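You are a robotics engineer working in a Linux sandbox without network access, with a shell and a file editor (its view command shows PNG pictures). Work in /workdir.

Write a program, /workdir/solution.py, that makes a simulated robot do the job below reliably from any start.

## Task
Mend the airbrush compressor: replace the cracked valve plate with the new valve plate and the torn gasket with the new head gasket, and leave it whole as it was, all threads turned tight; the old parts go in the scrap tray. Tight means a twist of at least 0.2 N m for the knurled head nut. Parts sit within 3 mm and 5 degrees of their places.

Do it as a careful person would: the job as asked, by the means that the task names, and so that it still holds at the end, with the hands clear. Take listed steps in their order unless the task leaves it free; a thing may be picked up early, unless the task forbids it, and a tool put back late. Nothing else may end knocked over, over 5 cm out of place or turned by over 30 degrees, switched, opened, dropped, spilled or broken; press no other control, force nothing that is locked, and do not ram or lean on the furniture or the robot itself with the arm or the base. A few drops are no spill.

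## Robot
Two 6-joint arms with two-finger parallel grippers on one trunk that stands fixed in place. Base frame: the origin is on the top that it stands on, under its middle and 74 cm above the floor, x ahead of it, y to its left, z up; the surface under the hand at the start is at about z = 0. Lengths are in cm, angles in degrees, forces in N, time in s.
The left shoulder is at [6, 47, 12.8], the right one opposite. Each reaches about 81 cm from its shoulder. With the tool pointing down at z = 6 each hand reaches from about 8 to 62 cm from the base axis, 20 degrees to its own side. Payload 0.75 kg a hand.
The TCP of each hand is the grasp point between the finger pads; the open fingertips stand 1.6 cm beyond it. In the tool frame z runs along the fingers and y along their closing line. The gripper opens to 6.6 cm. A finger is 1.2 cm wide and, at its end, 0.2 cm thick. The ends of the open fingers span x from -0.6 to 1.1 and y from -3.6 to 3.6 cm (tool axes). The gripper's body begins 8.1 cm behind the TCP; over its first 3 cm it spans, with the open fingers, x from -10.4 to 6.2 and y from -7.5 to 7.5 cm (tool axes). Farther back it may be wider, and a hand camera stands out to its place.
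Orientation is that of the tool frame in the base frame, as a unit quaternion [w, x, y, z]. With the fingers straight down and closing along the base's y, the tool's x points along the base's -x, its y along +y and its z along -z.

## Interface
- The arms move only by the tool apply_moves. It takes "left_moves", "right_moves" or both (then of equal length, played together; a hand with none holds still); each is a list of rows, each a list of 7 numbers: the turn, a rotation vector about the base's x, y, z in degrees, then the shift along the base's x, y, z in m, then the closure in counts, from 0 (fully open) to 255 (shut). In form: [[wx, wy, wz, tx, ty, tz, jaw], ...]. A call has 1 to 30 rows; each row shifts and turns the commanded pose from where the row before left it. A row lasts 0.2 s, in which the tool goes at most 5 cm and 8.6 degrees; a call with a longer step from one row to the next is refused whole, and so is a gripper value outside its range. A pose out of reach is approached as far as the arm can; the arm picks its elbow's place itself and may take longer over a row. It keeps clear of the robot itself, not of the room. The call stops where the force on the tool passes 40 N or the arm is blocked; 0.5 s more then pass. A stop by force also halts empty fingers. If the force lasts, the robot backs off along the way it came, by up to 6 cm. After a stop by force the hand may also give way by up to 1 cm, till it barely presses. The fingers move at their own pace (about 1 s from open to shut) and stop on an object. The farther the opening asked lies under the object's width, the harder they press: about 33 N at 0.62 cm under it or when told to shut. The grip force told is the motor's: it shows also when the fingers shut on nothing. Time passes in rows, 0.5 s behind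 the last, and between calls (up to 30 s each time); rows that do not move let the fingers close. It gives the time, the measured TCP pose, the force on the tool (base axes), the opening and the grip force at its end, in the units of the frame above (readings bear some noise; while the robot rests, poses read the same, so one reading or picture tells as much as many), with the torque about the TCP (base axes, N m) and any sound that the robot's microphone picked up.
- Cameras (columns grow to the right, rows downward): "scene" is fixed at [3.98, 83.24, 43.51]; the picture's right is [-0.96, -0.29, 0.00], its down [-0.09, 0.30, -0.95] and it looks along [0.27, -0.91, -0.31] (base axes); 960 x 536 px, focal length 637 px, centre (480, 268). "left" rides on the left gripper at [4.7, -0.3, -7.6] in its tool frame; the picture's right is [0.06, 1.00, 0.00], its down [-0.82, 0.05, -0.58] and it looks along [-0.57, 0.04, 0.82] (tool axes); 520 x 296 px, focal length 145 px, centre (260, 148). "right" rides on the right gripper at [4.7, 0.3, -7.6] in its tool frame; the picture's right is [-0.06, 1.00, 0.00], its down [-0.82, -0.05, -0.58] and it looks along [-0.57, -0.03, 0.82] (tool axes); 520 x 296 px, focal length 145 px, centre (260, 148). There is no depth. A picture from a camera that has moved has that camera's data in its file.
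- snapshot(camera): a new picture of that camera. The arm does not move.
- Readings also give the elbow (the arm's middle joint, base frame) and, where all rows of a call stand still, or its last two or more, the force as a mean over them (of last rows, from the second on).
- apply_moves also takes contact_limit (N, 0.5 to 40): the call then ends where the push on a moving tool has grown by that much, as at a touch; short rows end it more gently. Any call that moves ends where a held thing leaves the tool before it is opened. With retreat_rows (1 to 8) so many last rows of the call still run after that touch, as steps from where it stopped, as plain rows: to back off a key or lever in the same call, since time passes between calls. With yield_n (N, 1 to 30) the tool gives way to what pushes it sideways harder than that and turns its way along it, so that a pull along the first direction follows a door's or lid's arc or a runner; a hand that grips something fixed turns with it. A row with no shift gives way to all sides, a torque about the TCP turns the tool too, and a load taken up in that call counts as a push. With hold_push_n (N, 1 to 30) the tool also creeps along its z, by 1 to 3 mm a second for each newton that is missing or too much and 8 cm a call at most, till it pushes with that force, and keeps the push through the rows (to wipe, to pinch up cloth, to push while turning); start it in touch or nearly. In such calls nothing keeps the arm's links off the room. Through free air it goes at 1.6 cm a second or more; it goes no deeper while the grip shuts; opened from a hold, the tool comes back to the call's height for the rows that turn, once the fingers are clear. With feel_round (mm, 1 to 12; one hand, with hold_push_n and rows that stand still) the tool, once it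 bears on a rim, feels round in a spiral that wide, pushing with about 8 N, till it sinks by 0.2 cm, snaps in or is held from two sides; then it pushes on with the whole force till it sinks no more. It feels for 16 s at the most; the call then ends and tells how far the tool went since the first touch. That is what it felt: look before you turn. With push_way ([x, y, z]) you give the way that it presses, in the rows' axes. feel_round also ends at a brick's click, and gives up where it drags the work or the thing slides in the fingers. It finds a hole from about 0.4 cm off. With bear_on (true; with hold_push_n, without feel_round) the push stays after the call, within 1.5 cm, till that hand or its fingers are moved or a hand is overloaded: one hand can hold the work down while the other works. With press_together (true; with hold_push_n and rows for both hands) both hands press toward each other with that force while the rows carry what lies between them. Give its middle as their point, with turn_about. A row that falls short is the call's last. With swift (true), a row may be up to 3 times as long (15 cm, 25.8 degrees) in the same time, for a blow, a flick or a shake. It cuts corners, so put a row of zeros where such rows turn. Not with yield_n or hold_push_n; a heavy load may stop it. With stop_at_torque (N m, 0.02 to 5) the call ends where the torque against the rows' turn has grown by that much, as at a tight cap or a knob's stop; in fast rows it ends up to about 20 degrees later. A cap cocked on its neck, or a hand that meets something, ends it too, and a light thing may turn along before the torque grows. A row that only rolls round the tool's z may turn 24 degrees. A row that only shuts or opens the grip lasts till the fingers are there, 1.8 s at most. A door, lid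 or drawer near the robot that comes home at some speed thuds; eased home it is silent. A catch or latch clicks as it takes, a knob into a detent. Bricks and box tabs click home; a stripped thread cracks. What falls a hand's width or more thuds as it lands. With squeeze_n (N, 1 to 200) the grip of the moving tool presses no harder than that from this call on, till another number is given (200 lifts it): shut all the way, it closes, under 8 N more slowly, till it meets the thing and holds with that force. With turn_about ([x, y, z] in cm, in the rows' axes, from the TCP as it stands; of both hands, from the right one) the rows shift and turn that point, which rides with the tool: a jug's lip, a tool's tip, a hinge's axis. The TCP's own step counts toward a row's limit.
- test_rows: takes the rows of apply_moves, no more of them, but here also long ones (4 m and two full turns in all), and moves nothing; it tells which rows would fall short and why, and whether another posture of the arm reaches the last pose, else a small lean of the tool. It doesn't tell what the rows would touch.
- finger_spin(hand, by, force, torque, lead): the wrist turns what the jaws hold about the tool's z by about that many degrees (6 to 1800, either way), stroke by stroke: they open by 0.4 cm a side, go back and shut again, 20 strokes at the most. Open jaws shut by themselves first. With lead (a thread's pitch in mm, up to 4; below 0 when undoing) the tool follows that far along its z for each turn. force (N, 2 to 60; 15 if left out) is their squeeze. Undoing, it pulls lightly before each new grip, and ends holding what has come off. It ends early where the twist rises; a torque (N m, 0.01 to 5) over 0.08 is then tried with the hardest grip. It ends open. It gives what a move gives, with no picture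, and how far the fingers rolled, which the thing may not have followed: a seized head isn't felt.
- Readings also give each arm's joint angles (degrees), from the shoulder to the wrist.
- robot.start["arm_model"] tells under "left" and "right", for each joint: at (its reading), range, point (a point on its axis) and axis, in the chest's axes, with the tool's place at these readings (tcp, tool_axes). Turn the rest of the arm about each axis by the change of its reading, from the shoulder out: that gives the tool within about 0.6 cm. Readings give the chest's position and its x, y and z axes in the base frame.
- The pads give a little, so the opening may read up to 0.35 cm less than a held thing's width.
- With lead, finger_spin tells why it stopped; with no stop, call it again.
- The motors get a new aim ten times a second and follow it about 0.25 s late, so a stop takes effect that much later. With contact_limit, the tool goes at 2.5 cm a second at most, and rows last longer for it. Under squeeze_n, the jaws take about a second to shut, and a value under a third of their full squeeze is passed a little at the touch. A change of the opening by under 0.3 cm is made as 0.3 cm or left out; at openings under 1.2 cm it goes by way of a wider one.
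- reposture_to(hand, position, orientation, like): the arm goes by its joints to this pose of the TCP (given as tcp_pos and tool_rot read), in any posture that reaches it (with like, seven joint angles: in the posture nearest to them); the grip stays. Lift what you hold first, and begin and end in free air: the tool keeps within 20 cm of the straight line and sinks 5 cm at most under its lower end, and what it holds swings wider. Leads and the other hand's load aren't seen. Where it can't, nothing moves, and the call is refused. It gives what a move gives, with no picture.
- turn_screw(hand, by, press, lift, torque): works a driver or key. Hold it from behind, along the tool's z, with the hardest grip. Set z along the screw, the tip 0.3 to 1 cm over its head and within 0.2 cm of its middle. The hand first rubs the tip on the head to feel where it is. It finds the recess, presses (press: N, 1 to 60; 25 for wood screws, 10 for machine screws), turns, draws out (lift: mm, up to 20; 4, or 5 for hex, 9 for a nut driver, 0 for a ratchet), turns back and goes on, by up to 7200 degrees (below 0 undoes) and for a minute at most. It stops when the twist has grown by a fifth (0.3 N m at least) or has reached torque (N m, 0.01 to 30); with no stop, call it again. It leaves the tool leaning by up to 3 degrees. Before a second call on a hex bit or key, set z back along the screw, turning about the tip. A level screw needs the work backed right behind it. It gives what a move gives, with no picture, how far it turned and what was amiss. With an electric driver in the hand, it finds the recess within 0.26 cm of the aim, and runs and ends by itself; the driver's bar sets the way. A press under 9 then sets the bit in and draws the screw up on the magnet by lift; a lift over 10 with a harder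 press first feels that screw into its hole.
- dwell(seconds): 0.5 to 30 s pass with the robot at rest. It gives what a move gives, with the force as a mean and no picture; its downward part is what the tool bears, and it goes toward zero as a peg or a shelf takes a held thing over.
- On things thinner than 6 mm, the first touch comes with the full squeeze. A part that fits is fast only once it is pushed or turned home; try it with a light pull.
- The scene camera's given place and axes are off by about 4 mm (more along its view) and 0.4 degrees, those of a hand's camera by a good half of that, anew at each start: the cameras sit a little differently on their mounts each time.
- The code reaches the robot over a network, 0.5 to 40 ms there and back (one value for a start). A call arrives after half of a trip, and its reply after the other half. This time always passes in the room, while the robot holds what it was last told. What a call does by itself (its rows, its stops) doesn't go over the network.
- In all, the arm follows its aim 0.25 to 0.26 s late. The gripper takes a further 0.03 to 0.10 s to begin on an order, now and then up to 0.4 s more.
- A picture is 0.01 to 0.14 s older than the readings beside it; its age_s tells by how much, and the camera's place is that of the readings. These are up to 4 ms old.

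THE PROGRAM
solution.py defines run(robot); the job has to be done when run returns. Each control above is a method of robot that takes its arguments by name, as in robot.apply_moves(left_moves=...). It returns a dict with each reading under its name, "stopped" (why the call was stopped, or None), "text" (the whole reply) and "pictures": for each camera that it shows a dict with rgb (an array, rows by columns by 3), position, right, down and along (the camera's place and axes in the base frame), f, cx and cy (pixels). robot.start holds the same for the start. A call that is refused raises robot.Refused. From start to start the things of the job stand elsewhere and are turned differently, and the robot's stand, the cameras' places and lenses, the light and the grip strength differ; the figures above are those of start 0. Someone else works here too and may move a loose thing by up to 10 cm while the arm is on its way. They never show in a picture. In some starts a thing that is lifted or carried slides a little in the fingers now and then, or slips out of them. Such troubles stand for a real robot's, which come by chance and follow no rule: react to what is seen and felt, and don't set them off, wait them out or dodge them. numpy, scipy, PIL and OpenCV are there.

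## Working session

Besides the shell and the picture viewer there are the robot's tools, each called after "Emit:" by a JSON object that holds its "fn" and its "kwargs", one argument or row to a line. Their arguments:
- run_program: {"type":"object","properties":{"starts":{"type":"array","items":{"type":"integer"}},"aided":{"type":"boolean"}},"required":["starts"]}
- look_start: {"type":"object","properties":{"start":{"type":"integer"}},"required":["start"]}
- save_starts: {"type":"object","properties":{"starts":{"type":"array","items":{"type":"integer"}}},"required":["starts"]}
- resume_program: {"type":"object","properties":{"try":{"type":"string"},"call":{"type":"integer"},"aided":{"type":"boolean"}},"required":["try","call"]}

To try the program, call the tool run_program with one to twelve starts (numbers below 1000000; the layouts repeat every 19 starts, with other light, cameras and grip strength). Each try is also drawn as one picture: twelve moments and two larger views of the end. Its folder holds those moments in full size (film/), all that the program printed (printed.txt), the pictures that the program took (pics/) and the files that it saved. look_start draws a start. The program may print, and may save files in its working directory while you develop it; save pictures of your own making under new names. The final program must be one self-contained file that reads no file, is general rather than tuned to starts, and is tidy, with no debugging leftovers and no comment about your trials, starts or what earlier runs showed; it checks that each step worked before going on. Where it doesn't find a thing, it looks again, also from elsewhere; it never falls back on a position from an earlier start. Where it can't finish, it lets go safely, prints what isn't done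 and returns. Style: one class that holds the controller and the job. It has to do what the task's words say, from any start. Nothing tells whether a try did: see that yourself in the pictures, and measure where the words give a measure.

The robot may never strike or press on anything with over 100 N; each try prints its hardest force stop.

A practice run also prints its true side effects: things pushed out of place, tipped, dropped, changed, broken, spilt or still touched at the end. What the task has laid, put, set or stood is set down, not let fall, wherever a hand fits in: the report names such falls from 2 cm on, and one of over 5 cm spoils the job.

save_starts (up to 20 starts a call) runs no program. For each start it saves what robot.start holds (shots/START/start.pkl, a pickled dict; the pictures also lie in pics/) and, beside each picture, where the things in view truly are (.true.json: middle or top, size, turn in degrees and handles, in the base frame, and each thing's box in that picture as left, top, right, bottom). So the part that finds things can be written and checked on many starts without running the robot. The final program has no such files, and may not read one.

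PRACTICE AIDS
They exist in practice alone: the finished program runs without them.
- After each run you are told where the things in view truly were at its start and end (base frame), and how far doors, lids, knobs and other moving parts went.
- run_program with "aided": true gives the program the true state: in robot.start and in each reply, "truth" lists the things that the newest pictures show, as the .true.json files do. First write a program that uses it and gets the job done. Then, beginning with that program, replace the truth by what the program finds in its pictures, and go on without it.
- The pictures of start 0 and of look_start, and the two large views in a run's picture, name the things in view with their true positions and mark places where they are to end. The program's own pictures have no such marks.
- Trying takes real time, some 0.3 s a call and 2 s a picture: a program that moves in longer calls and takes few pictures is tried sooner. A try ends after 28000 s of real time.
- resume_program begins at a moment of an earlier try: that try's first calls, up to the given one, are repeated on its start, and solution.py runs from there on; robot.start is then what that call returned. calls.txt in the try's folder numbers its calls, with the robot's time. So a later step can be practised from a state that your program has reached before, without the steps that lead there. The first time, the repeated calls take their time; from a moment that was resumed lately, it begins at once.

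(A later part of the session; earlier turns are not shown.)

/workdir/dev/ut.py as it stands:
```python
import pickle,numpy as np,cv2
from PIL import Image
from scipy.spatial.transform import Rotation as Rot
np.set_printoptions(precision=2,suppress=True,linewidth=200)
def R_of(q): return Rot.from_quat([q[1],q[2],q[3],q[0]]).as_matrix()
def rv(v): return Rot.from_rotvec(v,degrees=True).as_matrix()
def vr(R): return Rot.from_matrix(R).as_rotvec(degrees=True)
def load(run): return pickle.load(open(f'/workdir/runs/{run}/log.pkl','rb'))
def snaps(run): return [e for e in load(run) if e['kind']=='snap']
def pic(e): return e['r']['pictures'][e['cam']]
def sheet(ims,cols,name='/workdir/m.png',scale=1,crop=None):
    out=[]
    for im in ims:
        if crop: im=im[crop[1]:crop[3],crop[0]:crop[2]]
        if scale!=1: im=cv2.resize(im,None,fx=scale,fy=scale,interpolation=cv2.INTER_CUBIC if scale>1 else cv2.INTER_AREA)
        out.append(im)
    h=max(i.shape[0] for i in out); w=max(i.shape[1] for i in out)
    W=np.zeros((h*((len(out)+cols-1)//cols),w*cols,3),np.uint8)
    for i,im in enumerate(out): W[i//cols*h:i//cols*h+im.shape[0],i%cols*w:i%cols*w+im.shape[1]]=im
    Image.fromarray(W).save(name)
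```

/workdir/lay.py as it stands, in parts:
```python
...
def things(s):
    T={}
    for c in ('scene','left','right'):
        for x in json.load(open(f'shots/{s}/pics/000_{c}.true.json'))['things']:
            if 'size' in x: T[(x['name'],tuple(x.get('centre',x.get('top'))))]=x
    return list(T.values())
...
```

```bash
cd /workdir; cat dev/mdl.py dev/vis.py; cat lay.py
```

```text
from ut import *
def T_of(R=np.eye(3),p=(0,0,0)):
    T=np.eye(4); T[:3,:3]=R; T[:3,3]=p; return T
def camT(p): 
    R=np.stack([p['right'],p['down'],p['along']],1); U,_,V=np.linalg.svd(R); return T_of(U@V,p['position'])
def toolT(r,h): return T_of(R_of(r[h+'_tool_rot']),r[h+'_tcp_pos'])
def ap(T,X): return np.asarray(X)@T[:3,:3].T+T[:3,3]
inv=np.linalg.inv
def proj(p,Xc): return Xc[...,:2]/np.maximum(Xc[...,2:],.3)*p['f']+[p['cx']-.5,p['cy']-.5]
def flat(x,y,yaw,z=0): return T_of(rv([0,0,yaw]),[x,y,z])
def box(x0,x1,y0,y1,z0,z1,r=0):
    V=np.array([[x,y,z] for x in(x0+r,x1-r) for y in(y0+r,y1-r) for z in(z0+r,z1-r)])
    if r:
        S=np.array([[x,y,z] for x in(-1,1) for y in(-1,1) for z in(-1,1)])
        D=np.array([[i,j,3-i-j] for i in range(4) for j in range(4-i)],float); D/=np.linalg.norm(D,axis=1)[:,None]
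        V=(V[:,None]+r*S[:,None]*D).reshape(-1,3)
    return V
def rod(axis,a,b,r,lo,hi,rl=0,rh=0,n=32):
    t=np.arange(n)*2*np.pi/n
    k=np.radians([0,30,60,90])
    prof=[(r-rl+rl*np.sin(x),lo+rl-rl*np.cos(x)) for x in (k if rl else k[:1])]+[(r-rh+rh*np.sin(x),hi-rh+rh*np.cos(x)) for x in (k if rh else k[:1])]
    V=np.vstack([np.stack([a+q*np.cos(t),b+q*np.sin(t),0*t+z],1) for q,z in prof])
    return V[:,{2:[0,1,2],0:[2,0,1],1:[0,2,1]}[axis]]
P0=dict(zc=5.6,rb=3.9,b0=-11,b1=-4,bq=.8,rs=2,s0=-14.2,s1=-11.8,sq=.3,k0=-4,k1=4,kw=3.7,kz0=2,kz1=9.6,kq=.7,rf=4.1,f0=4.2,f1=11.4,re=4.3,e1=14.2,eq=1,
 fa=-7.5,fb=10.5,fw=1.3,fl=6.05,fz0=1.4,fz1=2,rx=8.5,ry=-6.3,rw=1.2,rz0=5,rz1=7.5,nr=1.1,nz=9.3,gr=1.8,gz=6.2,g0=-8.95,g1=-7.7,
 ll=4,lw=2.1,lz=11.2,bore=1.6,sx=3.1,sr=.25,tr=.3,tz=17.2,tq=.1,
 nutr=1.3,slr=.8,cl=4.6,cw=2.8,hl=4.4,hw=2.6,gl=4.7,gw=2.9,pl=4.4,pw=2.5,gb=1.6,hole=.4)
def body(P):
    p=type('P',(),P)
    S=[(box(x-p.fw,x+p.fw,-p.fl,p.fl,p.fz0,p.fz1),'dark',0) for x in(p.fa,p.fb)]
    S+=[(rod(0,0,p.zc,p.rs,p.s0,p.s1,p.sq,p.sq),'metal',1),(rod(0,0,p.zc,p.rb,p.b0,p.b1,p.bq),'dark',1),(box(p.k0,p.k1,-p.kw,p.kw,p.kz0,p.kz1,p.kq),'blue',1),
        (rod(0,0,p.zc,p.rf,p.f0,p.f1),'blue',1),(rod(0,0,p.zc,p.re,p.f1,p.e1,0,p.eq),'dark',1),
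        (box(p.rx-p.rw,p.rx+p.rw,p.ry-p.rw,p.ry+p.rw,p.rz0,p.rz1),'metal',1),(rod(2,p.rx,p.ry,p.nr,p.rz1,p.nz),'dark',1),(rod(1,p.rx,p.gz,p.gr,p.g0,p.g1),'dark',1),
        (rod(2,0,0,2.6,9.6,p.lz),'any',2)]
    return S
def stack(P,n):
    p=type('P',(),P); S=[]; top=11.8
    S.append((box(-p.ll,p.ll,-p.lw,p.lw,p.lz,11.8),'any' if n else 'metal',3))
    if n==0: S.append((rod(2,0,0,p.bore,11.8,11.8),'soot',4))
    for k,(l,w,t,c) in enumerate(((p.pl,p.pw,.8,'soot'),(p.gl,p.gw,.5,'rust'),(p.hl,p.hw,2.2,'metal'),(p.cl,p.cw,1,'dark'))[:n]):
        S.append((box(-l,l,-w,w,top,top+t),c if k==min(n,4)-1 else 'any',4+k)); top+=t
        if k==1 and n==2: S.append((rod(2,0,0,p.gb,top,top),'soot',5.5))
    for s in(-p.sx,p.sx):
        t=top
        if n>4: S.append((rod(2,s,0,p.slr,16.3,17.5),'metal',8)); t=17.5
        if n>5: S.append((rod(2,s,0,p.nutr,17.5,18.8,.1,.1),'brass',9)); t=18.8
        if t<p.tz: S.append((rod(2,s,0,p.sr,t,p.tz),'any',10))
        S.append((rod(2,s,0,p.tr,max(t,p.tz),19,0,p.tq),'metal',11))
    return S
def fingers(w):
    S=[]
    for s in(-1,1):
        V=np.array([[-.7,0,1.7],[1.2,0,1.7],[-.7,.4,1.7],[1.2,.4,1.7],[-1.3,-.1,-5],[2,-.1,-5],[-1.3,4,-4],[2.2,4,-3.2],[2.2,9,-4.6]],float)
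        V[:,1]=s*(V[:,1]+w/2); S.append((V,'hand',99))
    S.append((box(-6,2,-9,9,-7,-5.5),'hand',99))
    return S
def outline(p,shapes,step=3):
    """shapes: (camera-frame vertices, colour, layer); returns samples (shape, i, j, t), uv, normal, inner id, outer id"""
    H,W=p['rgb'].shape[:2]; ids=np.full((2*H,2*W),-1,np.int32)
    order=sorted(range(len(shapes)),key=lambda k:(shapes[k][2],-np.linalg.norm(shapes[k][0].mean(0))))
    rank=np.zeros(len(shapes)+1,int); rank[order]=np.arange(len(shapes)); rank[-1]=-1
    out=[]
    for k in order:
        V=shapes[k][0]
        if V[:,2].max()<.5: continue
        u=proj(p,V); h=cv2.convexHull(u.astype('f4'),returnPoints=False)[:,0]
        cv2.fillConvexPoly(ids,np.round((u[h]*2+.5)*16).astype('i4'),k,shift=4)
        if shapes[k][1] in('hand','any') or V[:,2].min()<.5: continue
        h2=np.roll(h,-1); d=u[h2]-u[h]; L=np.linalg.norm(d,axis=1); c=np.r_[0,np.cumsum(L)]
        n=max(8,int(c[-1]/step)); s=(np.arange(n)+.5)*c[-1]/n; e=np.searchsorted(c,s)-1; t=(s-c[e])/L[e]
        z0,z1=V[h[e],2],V[h2[e],2]
        out.append(np.c_[np.full(n,k),h[e],h2[e],t*z0/(t*z0+(1-t)*z1),u[h[e]]+t[:,None]*d[e],d[e,1]/L[e],-d[e,0]/L[e]])
    o=np.vstack(out); o=o[(o[:,4]>3)&(o[:,4]<W-4)&(o[:,5]>3)&(o[:,5]<H-4)]
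    at=lambda s:ids[tuple(np.round((o[:,4:6]+s*o[:,6:8])*2+.5).astype(int).T[::-1])]
    a,b=at(-1),at(1.5); k=o[:,0].astype(int)
    ok=(a==k)&(rank[b]<rank[k])
    return o[ok],b[ok]
def points(shapes,o):
    off=np.r_[0,np.cumsum([len(s[0]) for s in shapes])]; V=np.vstack([s[0] for s in shapes]); k=off[o[:,0].astype(int)]
    return V[k+o[:,1].astype(int)]*(1-o[:,3:4])+V[k+o[:,2].astype(int)]*o[:,3:4]
def search(img,u,n,rng):
    s=np.arange(-rng-1,rng+1.01,.25); t=n[:,::-1]*[1,-1]
    P=u[:,None,None]+s[None,:,None,None]*n[:,None,None]+np.array([-.8,0,.8])[None,None,:,None]*t[:,None,None]
    V=cv2.remap(img,P[...,0].reshape(len(u),-1).astype('f4'),P[...,1].reshape(len(u),-1).astype('f4'),cv2.INTER_CUBIC,borderMode=cv2.BORDER_REPLICATE).reshape(len(u),len(s),3,3).mean(2)
    G=np.linalg.norm(V[:,8:]-V[:,:-8],axis=2); s=s[4:-4]
    peak=np.zeros_like(G); peak[:,1:-1]=(G[:,1:-1]>=G[:,2:])&(G[:,1:-1]>G[:,:-2])
    k=np.clip((peak*np.minimum(G,60)*np.exp(-.5*(s/rng/.8)**2)).argmax(1),1,len(s)-2); i=np.arange(len(u))
    a,b,c=G[i,k-1],G[i,k],G[i,k+1]
    d=s[k]+.25*np.clip(.5*(a-c)/np.minimum(a-2*b+c,-1e-6),-1,1)
    return u+d[:,None]*n,(b>20)&(peak[i,k]>0)
def xs(T,S): return [(ap(T,V),c,l) for V,c,l in S]
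def show(p,S,scale=3,crop=None):
    im=cv2.resize(p['rgb'],None,fx=scale,fy=scale,interpolation=cv2.INTER_CUBIC)
    o,b=outline(p,S,2)
    for u in o[:,4:6]: cv2.circle(im,tuple(((u+.5)*scale-.5).round().astype(int).tolist()),1,(255,0,255),-1)
    if crop:
        c=o[:,4:6].mean(0)*scale; x=int(np.clip(c[0]-crop[0]/2,0,im.shape[1]-crop[0])); y=int(np.clip(c[1]-crop[1]/2,0,im.shape[0]-crop[1])); im=im[y:y+crop[1],x:x+crop[0]]
    return im
from mdl import *
#        log R/G, spread, log B/G, spread, log brightness from, to
COL=dict(table=(-.21,.06,-.15,.06,-.9,.35),dark=(0,.07,.01,.07,-3,-.45),metal=(0,.06,0,.06,-.6,.6),blue=(-.42,.2,.4,.16,-1.6,0),
 brass=(.22,.12,-1.1,.4,-1,.5),green=(-.75,.2,-.4,.1,-.5,.5),rust=(.4,.1,-.22,.08,-1.3,-.3),soot=(.17,.08,-.17,.08,-1.2,-.25),wood=(.27,.07,-.32,.08,-.9,.1),red=(.9,.25,-.05,.1,-1.5,0))
CI={c:i for i,c in enumerate(COL)}; CI['any']=CI['hand']=len(COL)
def feats(rgb):
    im=cv2.GaussianBlur(rgb.astype('f4'),(0,0),.6)+8; f=np.log(im); a=f[...,0]-f[...,1]; b=f[...,2]-f[...,1]
    m=(a<-.1)&(a>-.4)&(b<-.03)&(b>-.33)&(im[...,1]>80)
    ref=np.median(f[m],0) if m.sum()>2000 else np.log([143,176,151])
    return np.stack([a-(ref[0]-ref[1])-.21,b-(ref[2]-ref[1])-.15,f[...,1]-ref[1]],-1)
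def prep(p):
    p=dict(p); F=feats(p['rgb']); L=[]
    for a,sa,b,sb,l0,l1 in COL.values():
        d=((F[...,0]-a)/sa)**2+((F[...,1]-b)/sb)**2+((F[...,2]-np.clip(F[...,2],l0,l1))/.15)**2
        L.append(1/(1+(d/5)**2))
    p['like']=np.stack(L+[np.full_like(L[0],.5)],-1); p['img']=p['rgb'].astype('f4'); p['T']=camT(p); return p
def like(p,u,c):
    H,W=p['like'].shape[:2]; x=np.clip(np.round(u[...,0]).astype(int),0,W-1); y=np.clip(np.round(u[...,1]).astype(int),0,H-1)
    return p['like'][y,x,c]
def edges(p,own,others,step=3):
    S=own+others; o,b=outline(p,S,step); col=np.array([CI[s[1]] for s in S]+[CI['table']])
    k=o[:,0].astype(int); ci,co=col[k],col[b]; ok=(k<len(own))&(ci!=co)&(co<len(COL))
    return o[ok],ci[ok],co[ok]
def agree(p,u,n,ci,co,d=2):
    a,b=u-d*n,u+d*n; ia,ib,oa,ob=like(p,a,ci),like(p,b,ci),like(p,a,co),like(p,b,co)
    return .6*np.maximum(ia-ib,0)+.4*np.maximum(ob-oa,0)
def slide(p,own,others,rng):
    o,ci,co=edges(p,own,others,4)
    if len(o)<8: return 0,np.eye(4)
    g=np.arange(-rng,rng+1,2); D=np.stack(np.meshgrid(g,g),-1).reshape(-1,1,2)
    s=agree(p,o[:,4:6]+D,o[:,6:8],ci,co,2.5).mean(1); k=s.argmax(); u=o[:,4:6].mean(0)-[p['cx'],p['cy']]
    a,b=np.r_[u,p['f']],np.r_[u+D[k,0],p['f']]
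    return s[k],T_of(Rot.from_rotvec(np.cross(a,b)/np.linalg.norm(a)/np.linalg.norm(b)).as_matrix())
def search2(p,o,ci,co,rng):
    u,n=o[:,4:6],o[:,6:8]; s=np.arange(-rng-1.5,rng+1.51,.25); t=n[:,::-1]*[1,-1]
    P=(u[:,None,None]+s[None,:,None,None]*n[:,None,None]+np.array([-.8,0,.8])[None,None,:,None]*t[:,None,None]).reshape(len(u),-1,2).astype('f4')
    V=cv2.remap(p['img'],P[...,0],P[...,1],cv2.INTER_CUBIC,borderMode=cv2.BORDER_REPLICATE).reshape(len(u),len(s),3,3).mean(2)
    G=np.linalg.norm(V[:,8:]-V[:,:-8],axis=2); s=s[4:-4]
    peak=np.zeros_like(G); peak[:,1:-1]=(G[:,1:-1]>=G[:,2:])&(G[:,1:-1]>G[:,:-2])
    A=agree(p,u[:,None]+s[:,None]*n[:,None],n[:,None],ci[:,None],co[:,None])
    Q=peak*np.minimum(G/40,1)*(A+.1)
    k=np.clip((Q*np.exp(-.5*(s/rng)**2)).argmax(1),1,len(s)-2); i=np.arange(len(u))
    a,b,c=G[i,k-1],G[i,k],G[i,k+1]
    d=s[k]+.25*np.clip(.5*(a-c)/np.minimum(a-2*b+c,-1e-6),-1,1)
    return u+d[:,None]*n,np.minimum(Q[i,k]*1.6,1)*(b>12)
def grad(p,X,n): return np.stack([n[:,0]/X[:,2],n[:,1]/X[:,2],-(n*(X[:,:2]/X[:,2:])).sum(1)/X[:,2]],1)*p['f']
def twist(T): return np.r_[Rot.from_matrix(T[:3,:3]).as_rotvec(),T[:3,3]]
def untwist(d): return T_of(Rot.from_rotvec(d[:3]).as_matrix(),d[3:])
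def fit(p,S,T,others,sig,prior=None,rngs=(6,4,3,2,1.5,1.5)):
    prior=T if prior is None else prior; W=np.diag(1/np.r_[np.radians(sig[:3]),sig[3:]]**2)
    for rng in rngs:
        o,ci,co=edges(p,xs(T,S),others)
        if len(o)<8: return T,0,None
        m,w0=search2(p,o,ci,co,rng); n=o[:,6:8]; X0=points(S,o)
        for it in range(3):
            X=ap(T,X0); r=((proj(p,X)-m)*n).sum(1); g=grad(p,X,n)@T[:3,:3]; J=np.c_[np.cross(X0,g),g]
            w=w0/(1+(r/(rng*.3))**2); H=J.T@(J*w[:,None])
            T=T@untwist(-np.linalg.solve(H+W,J.T@(w*r)+W@twist(inv(prior)@T)))
    return T,w.mean(),dict(o=o,m=m,w=w,w0=w0,r=r,H=H,ci=ci,co=co)
def show2(p,S,T,others,info=None,scale=3,crop=None):
    im=cv2.resize(p['rgb'],None,fx=scale,fy=scale,interpolation=cv2.INTER_CUBIC)
    o,ci,co=edges(p,xs(T,S),others)
    if len(o):
        m,w=search2(p,o,ci,co,1.5); w=w/(1+(((o[:,4:6]-m)*o[:,6:8]).sum(1)/.45)**2)
        for u,k in zip(o[:,4:6],w): cv2.circle(im,tuple(((u+.5)*scale-.5).round().astype(int).tolist()),1,(255,0,255) if k>.3 else (255,255,0),-1)
    for V,c,l in others:
        if c=='hand': cv2.polylines(im,[cv2.convexHull(np.round((proj(p,V)+.5)*scale).astype('i4'))],True,(0,255,255))
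    if crop: im=im[int(crop[1]*scale):int(crop[3]*scale),int(crop[0]*scale):int(crop[2]*scale)]
    return im
import json,pickle,numpy as np
def things(s):
    T={}
    for c in ('scene','left','right'):
        for x in json.load(open(f'shots/{s}/pics/000_{c}.true.json'))['things']:
            if 'size' in x: T[(x['name'],tuple(x.get('centre',x.get('top'))))]=x
    return list(T.values())
if __name__=='__main__':
  for s in range(19):
    T=things(s)
    g=lambda n:[x for x in T if x['name']==n]
    c=g('head cover')[0]
    out=[]
    for sh in ([6,47],[6,-47]):
        out.append([round(float(np.hypot(*(np.array(x['centre'][:2])-sh))),1) for x in [c]+g('knurled head nut')])
    print(s,c['centre'][:2],c['yaw'],out)
```

View /workdir/start0/pics/000_scene.png

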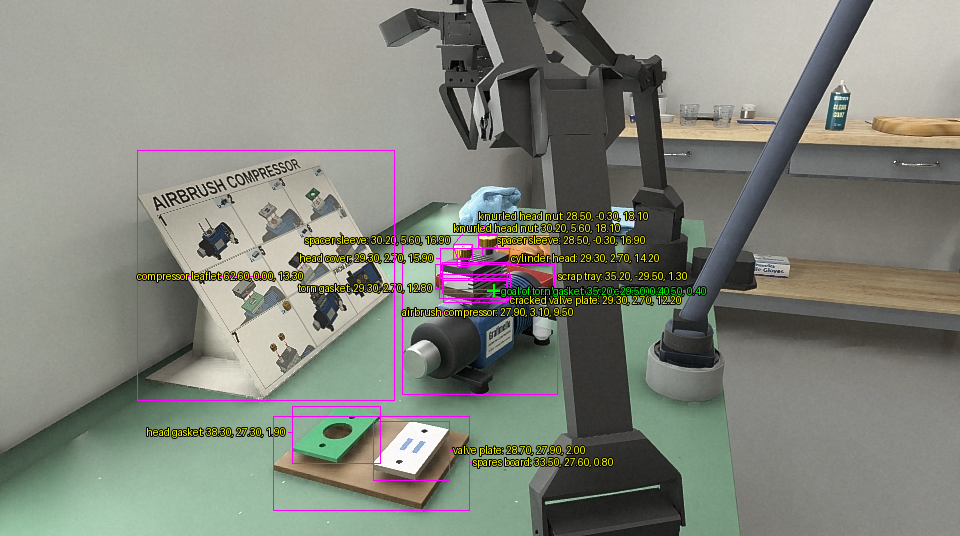

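```bash
cd /workdir; cat dev/e11.py; echo ------; cat dev/e6.py | head -120; ls -la dev; python3 -c "
import lay
for t in lay.things(0): print(t)
"
```

```text
def go(b):
    rng=np.random.default_rng(2); h='left'; st=b.robot.start
    b.known('right',[28,-35,32],down(0)); R=down(-100); c=np.array([44,14.,21.3]); b.known(h,c+[-3,3,7],R); b.go(h,c,R,n=3)
    rad=(c[:2]-[6,47])/np.linalg.norm(c[:2]-[6,47]); B=np.array([[*rad,0],[-rad[1],rad[0],0],[0,0,1]])
    def step(d,w):
        p,R=b.cmd[h]; p=p+d
        b.path(h,[(p,R@rv([0,0,w])),(p,R)])
    for w in (0,1,3):
        t=c; b.move(h,b.cmd[h][0]+[0,0,c[2]+1.5-b.pos(h)[2]]); L=[]
        for i in range(24): step([0,0,-.08],w); L.append(10*B@(b.pos(h)-t))
        print('open',w); print(np.round(np.array(L).T,1))
    for w in (0,1.5):
      for k in range(3):
        t=c+rng.normal(size=3)*[.2,.2,0]; b.move(h,b.cmd[h][0]+[0,0,c[2]+1.5-b.pos(h)[2]]); L=[]
        for i in range(16):
            e=t-b.pos(h); step([.7*e[0],.7*e[1],-.12],w); L.append(10*B@(b.pos(h)-t))
        print('closed',w); print(np.round(np.array(L).T,1))
------
dp=np.array([.3,.3,-.4]); dR=rv([2,1.8,-2])
def views(b,h,c,yaw,tag):
    for dy,off in ((90,[-4,0,0]),(90,[0,0,0]),(45,[-2,1,0]),(0,[0,4,0]),(0,[0,0,0])):
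        b.move(h,np.array([c[0],c[1],23])+dp+off,dR@down(yaw+dy))
        b.snap(h,tag)
    b.snap('scene',tag)
def park(b,h,xy,z,R,w,name):
    b.move(h,[*b.pos(h)[:2],22.5],step=1); b.show(h,'lifted'); b.snap(h,'held'); b.tell(name); b.move(h,[*xy,23],R); b.go(h,[*xy,z+2],R,n=1); b.go(h,np.array([*xy,z]),R,n=2); b.show(h,'park'); b.snap(h,'down'); b.tell(name); b.grip(h,jaw(w)); b.move(h,[*xy,z+4]);b.snap(h,'parked'); b.tell(name); b.move(h,[*xy,23.5])
def go(b):
    h='left'
    b.move('right',[30,-40,33]); b.known(h,[28,12,30],down(0))
    cov=b.thing('head cover')[0]; c=np.array(cov['centre']); yaw=cov['yaw']
    nuts=[np.array(t['centre']) for t in b.thing('knurled head nut')]
    R=dR@down(yaw); Rp=dR@down(-90)
    for k,n in enumerate(nuts):
        b.move(h,np.array([n[0],n[1],22])+dp,R,jaw=jaw(4.2))
        b.go(h,np.array([n[0],n[1],19.1])+dp,R); b.show(h); b.snap(h,'nut')
        for i in range(7):
            b.roll(h,b.q(h)[6]+165)
            e=np.array([n[0],n[1],19.1+.092*i])+dp-b.pos(h)
            b.jaw[h]=255; b.grip(h,255,squeeze_n=20)
            b.roll(h,-330,dz=-330/3600)
            b.show(h,i); print([t['centre'] for t in b.thing('knurled head nut')],b.thing('airbrush compressor')[0]['centre'])
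            if i<6: b.grip(h,jaw(3.6))
        park(b,h,[14+5*k,16],1.6,Rp,4,'knurled head nut')
    views(b,h,c,yaw,'sleeves')
    for k,n in enumerate(nuts):
        b.move(h,np.array([n[0],n[1],22])+dp,R,jaw=jaw(3.2))
        b.go(h,np.array([n[0],n[1],18.3])+dp,R); b.snap(h,'sleeve'); b.grip(h,255,squeeze_n=15); b.show(h,'sleeve')
        park(b,h,[14+5*k,21],1.6,Rp,3,'spacer sleeve')
    for name,z,xy,zp in (('head cover',16.8,[14,30],1.5),('cylinder head',15.4,[45,14],2.0),('torn gasket',13.9,[45,26],1.5),('cracked valve plate',13.3,[30,41],1.5)):
        b.jaw[h]=0
        views(b,h,c,yaw,name)
        b.go(h,np.array([c[0],c[1],z+3])+dp,R,n=2); b.snap(h,'pre')
        b.go(h,np.array([c[0],c[1],z])+dp,R); b.snap(h,'pre'); b.grip(h,255,squeeze_n=15); b.show(h,name); b.snap(h,'grip'); b.tell(name)
        park(b,h,xy,zp,Rp,6.6,name)
    views(b,h,c,yaw,'bare')
total 688
drwxr-xr-x 2 agent agent   4096 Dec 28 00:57 .
drwxr-xr-x 7 agent agent   4096 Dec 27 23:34 ..
-rw-r--r-- 1 agent agent   1300 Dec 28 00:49 P1.pkl
-rw-r--r-- 1 agent agent   1451 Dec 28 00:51 P2.pkl
-rw-r--r-- 1 agent agent   1046 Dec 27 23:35 a1.py
-rw-r--r-- 1 agent agent   2389 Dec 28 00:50 a10.py
-rw-r--r-- 1 agent agent    605 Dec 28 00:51 a11.py
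-rw-r--r-- 1 agent agent   1415 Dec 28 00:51 a12.py
-rw-r--r-- 1 agent agent    777 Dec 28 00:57 a13.py
-rw-r--r-- 1 agent agent    685 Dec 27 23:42 a2.py
-rw-r--r-- 1 agent agent    396 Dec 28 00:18 a3.py
-rw-r--r-- 1 agent agent    499 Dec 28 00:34 a4.py
-rw-r--r-- 1 agent agent    607 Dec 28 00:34 a5.py
-rw-r--r-- 1 agent agent    456 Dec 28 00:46 a6.py
-rw-r--r-- 1 agent agent   2481 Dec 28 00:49 a7.py
-rw-r--r-- 1 agent agent    525 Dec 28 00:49 a8.py
-rw-r--r-- 1 agent agent   1033 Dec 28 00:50 a9.py
-rw-r--r-- 1 agent agent   4372 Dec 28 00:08 base.py
-rw-r--r-- 1 agent agent   1386 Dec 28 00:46 e10.py
-rw-r--r-- 1 agent agent    932 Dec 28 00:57 e11.py
-rw-r--r-- 1 agent agent   1045 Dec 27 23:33 e2.py
-rw-r--r-- 1 agent agent   1052 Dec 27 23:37 e3.py
-rw-r--r-- 1 agent agent    645 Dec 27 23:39 e4.py
-rw-r--r-- 1 agent agent    893 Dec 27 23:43 e5.py
-rw-r--r-- 1 agent agent   2275 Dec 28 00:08 e6.py
-rw-r--r-- 1 agent agent    533 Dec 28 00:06 e7.py
-rw-r--r-- 1 agent agent   1258 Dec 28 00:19 e8.py
-rw-r--r-- 1 agent agent   1990 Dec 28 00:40 e9.py
-rw-r--r-- 1 agent agent  60768 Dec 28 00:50 fits1.pkl
-rw-r--r-- 1 agent agent 490273 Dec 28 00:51 fits2.pkl
-rw-r--r-- 1 agent agent   1066 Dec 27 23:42 kin.py
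-rw-r--r-- 1 agent agent   6254 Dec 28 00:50 mdl.py
-rw-r--r-- 1 agent agent   2951 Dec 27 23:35 trk.py
-rw-r--r-- 1 agent agent   2934 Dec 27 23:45 trk_in.py
-rw-r--r-- 1 agent agent   1107 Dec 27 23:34 ut.py
-rw-r--r-- 1 agent agent   4594 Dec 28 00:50 vis.py
{'name': 'airbrush compressor', 'centre': [27.9, 3.1, 9.5], 'size': [28.4, 15.0, 19.0], 'yaw': -106.0, 'tilt': 0, 'foot_top_z': [0.0, 19.0], 'box': [262, 19, 387, 109]}
{'name': 'valve plate', 'centre': [28.7, 27.9, 2.0], 'size': [8.8, 5.0, 0.8], 'yaw': -94.0, 'tilt': 0, 'foot_top_z': [1.6, 2.4], 'box': [401, 64, 453, 88]}
{'name': 'head gasket', 'centre': [38.3, 27.3, 1.9], 'size': [9.4, 5.8, 0.5], 'yaw': -94.0, 'tilt': 0, 'foot_top_z': [1.6, 2.1], 'box': [381, 103, 427, 124]}
{'name': 'cylinder head', 'centre': [29.3, 2.7, 14.2], 'size': [8.8, 5.2, 2.2], 'yaw': -106.0, 'tilt': 0, 'foot_top_z': [13.1, 15.3], 'box': [312, 72, 328, 103]}
{'name': 'head cover', 'centre': [29.3, 2.7, 15.9], 'size': [9.2, 5.6, 1.2], 'yaw': -106.0, 'tilt': 0, 'foot_top_z': [15.3, 16.4], 'box': [314, 72, 381, 119]}
{'name': 'spacer sleeve', 'centre': [30.2, 5.6, 16.9], 'size': [1.6, 1.6, 1.2], 'yaw': -106.0, 'tilt': 0, 'foot_top_z': [16.3, 17.5]}
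{'name': 'spacer sleeve', 'centre': [28.5, -0.3, 16.9], 'size': [1.6, 1.6, 1.2], 'yaw': -106.0, 'tilt': 0, 'foot_top_z': [16.3, 17.5]}
{'name': 'knurled head nut', 'centre': [30.2, 5.6, 18.1], 'size': [2.6, 2.6, 1.3], 'yaw': -106.0, 'tilt': 0, 'foot_top_z': [17.5, 18.8], 'box': [359, 97, 380, 115]}
{'name': 'knurled head nut', 'centre': [28.5, -0.3, 18.1], 'size': [2.6, 2.6, 1.3], 'yaw': -106.0, 'tilt': 0, 'foot_top_z': [17.5, 18.8], 'box': [325, 87, 345, 105]}
{'name': 'cracked valve plate', 'centre': [29.3, 2.7, 12.2], 'size': [8.8, 5.0, 0.8], 'yaw': -106.0, 'tilt': 0, 'foot_top_z': [11.8, 12.6]}
{'name': 'torn gasket', 'centre': [29.3, 2.7, 12.8], 'size': [9.4, 5.8, 0.5], 'yaw': -106.0, 'tilt': 0, 'foot_top_z': [12.6, 13.1], 'box': [309, 70, 370, 103]}
{'name': 'scrap tray inside', 'top': [35.2, -29.5, 0.4], 'size': [14.0, 18.0], 'yaw': -111.0}
{'name': 'spares board', 'centre': [33.5, 27.6, 0.8], 'size': [13.0, 18.0, 1.6], 'yaw': -94.0, 'tilt': 0, 'foot_top_z': [0.0, 1.6], 'box': [369, 55, 460, 126]}
{'name': 'scrap tray', 'centre': [35.2, -29.5, 1.3], 'size': [15.0, 19.0, 2.5], 'yaw': -111.0, 'tilt': 0, 'foot_top_z': [0.0, 2.5], 'box': [173, 63, 235, 143]}
{'name': 'compressor leaflet', 'centre': [62.6, 0.0, 13.3], 'size': [42.0, 19.3, 26.5], 'yaw': -90.0, 'tilt': 0, 'foot_top_z': [0.0, 26.5], 'box': [233, 154, 370, 260]}
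```

```bash
cd /workdir/dev; python3 -c "
from ut import *
S=snaps('010_start0')
print([(i,e['tag'],e['cam']) for i,e in enumerate(S)])
k=[i for i,e in enumerate(S) if e['tag'] in('held','parked')]
sheet([pic(S[i])['rgb'] for i in k],4,scale=1)
"
```

```text
[(0, 'nut', 'left'), (1, 'held', 'left'), (2, 'down', 'left'), (3, 'parked', 'left'), (4, 'nut', 'left'), (5, 'held', 'left'), (6, 'down', 'left'), (7, 'parked', 'left'), (8, 'sleeves', 'left'), (9, 'sleeves', 'left'), (10, 'sleeves', 'left'), (11, 'sleeves', 'left'), (12, 'sleeves', 'left'), (13, 'sleeves', 'scene'), (14, 'sleeve', 'left'), (15, 'held', 'left'), (16, 'down', 'left'), (17, 'parked', 'left'), (18, 'sleeve', 'left'), (19, 'held', 'left'), (20, 'down', 'left'), (21, 'parked', 'left'), (22, 'head cover', 'left'), (23, 'head cover', 'left'), (24, 'head cover', 'left'), (25, 'head cover', 'left'), (26, 'head cover', 'left'), (27, 'head cover', 'scene'), (28, 'pre', 'left'), (29, 'pre', 'left'), (30, 'grip', 'left'), (31, 'held', 'left'), (32, 'down', 'left'), (33, 'parked', 'left'), (34, 'cylinder head', 'left'), (35, 'cylinder head', 'left'), (36, 'cylinder head', 'left'), (37, 'cylinder head', 'left'), (38, 'cylinder head', 'left'), (39, 'cylinder head', 'scene'), (40, 'pre', 'left'), (41, 'pre', 'left'), (42, 'grip', 'left'), (43, 'held', 'left'), (44, 'down', 'left'), (45, 'parked', 'left'), (46, 'torn gasket', 'left'), (47, 'torn gasket', 'left'), (48, 'torn gasket', 'left'), (49, 'torn gasket', 'left'), (50, 'torn gasket', 'left'), (51, 'torn gasket', 'scene'), (52, 'pre', 'left'), (53, 'pre', 'left'), (54, 'grip', 'left'), (55, 'held', 'left'), (56, 'down', 'left'), (57, 'parked', 'left'), (58, 'cracked valve plate', 'left'), (59, 'cracked valve plate', 'left'), (60, 'cracked valve plate', 'left'),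 (61, 'cracked valve plate', 'left'), (62, 'cracked valve plate', 'left'), (63, 'cracked valve plate', 'scene'), (64, 'pre', 'left'), (65, 'pre', 'left'), (66, 'grip', 'left'), (67, 'held', 'left'), (68, 'down', 'left'), (69, 'parked', 'left'), (70, 'bare', 'left'), (71, 'bare', 'left'), (72, 'bare', 'left'), (73, 'bare', 'left'), (74, 'bare', 'left'), (75, 'bare', 'scene')]
```

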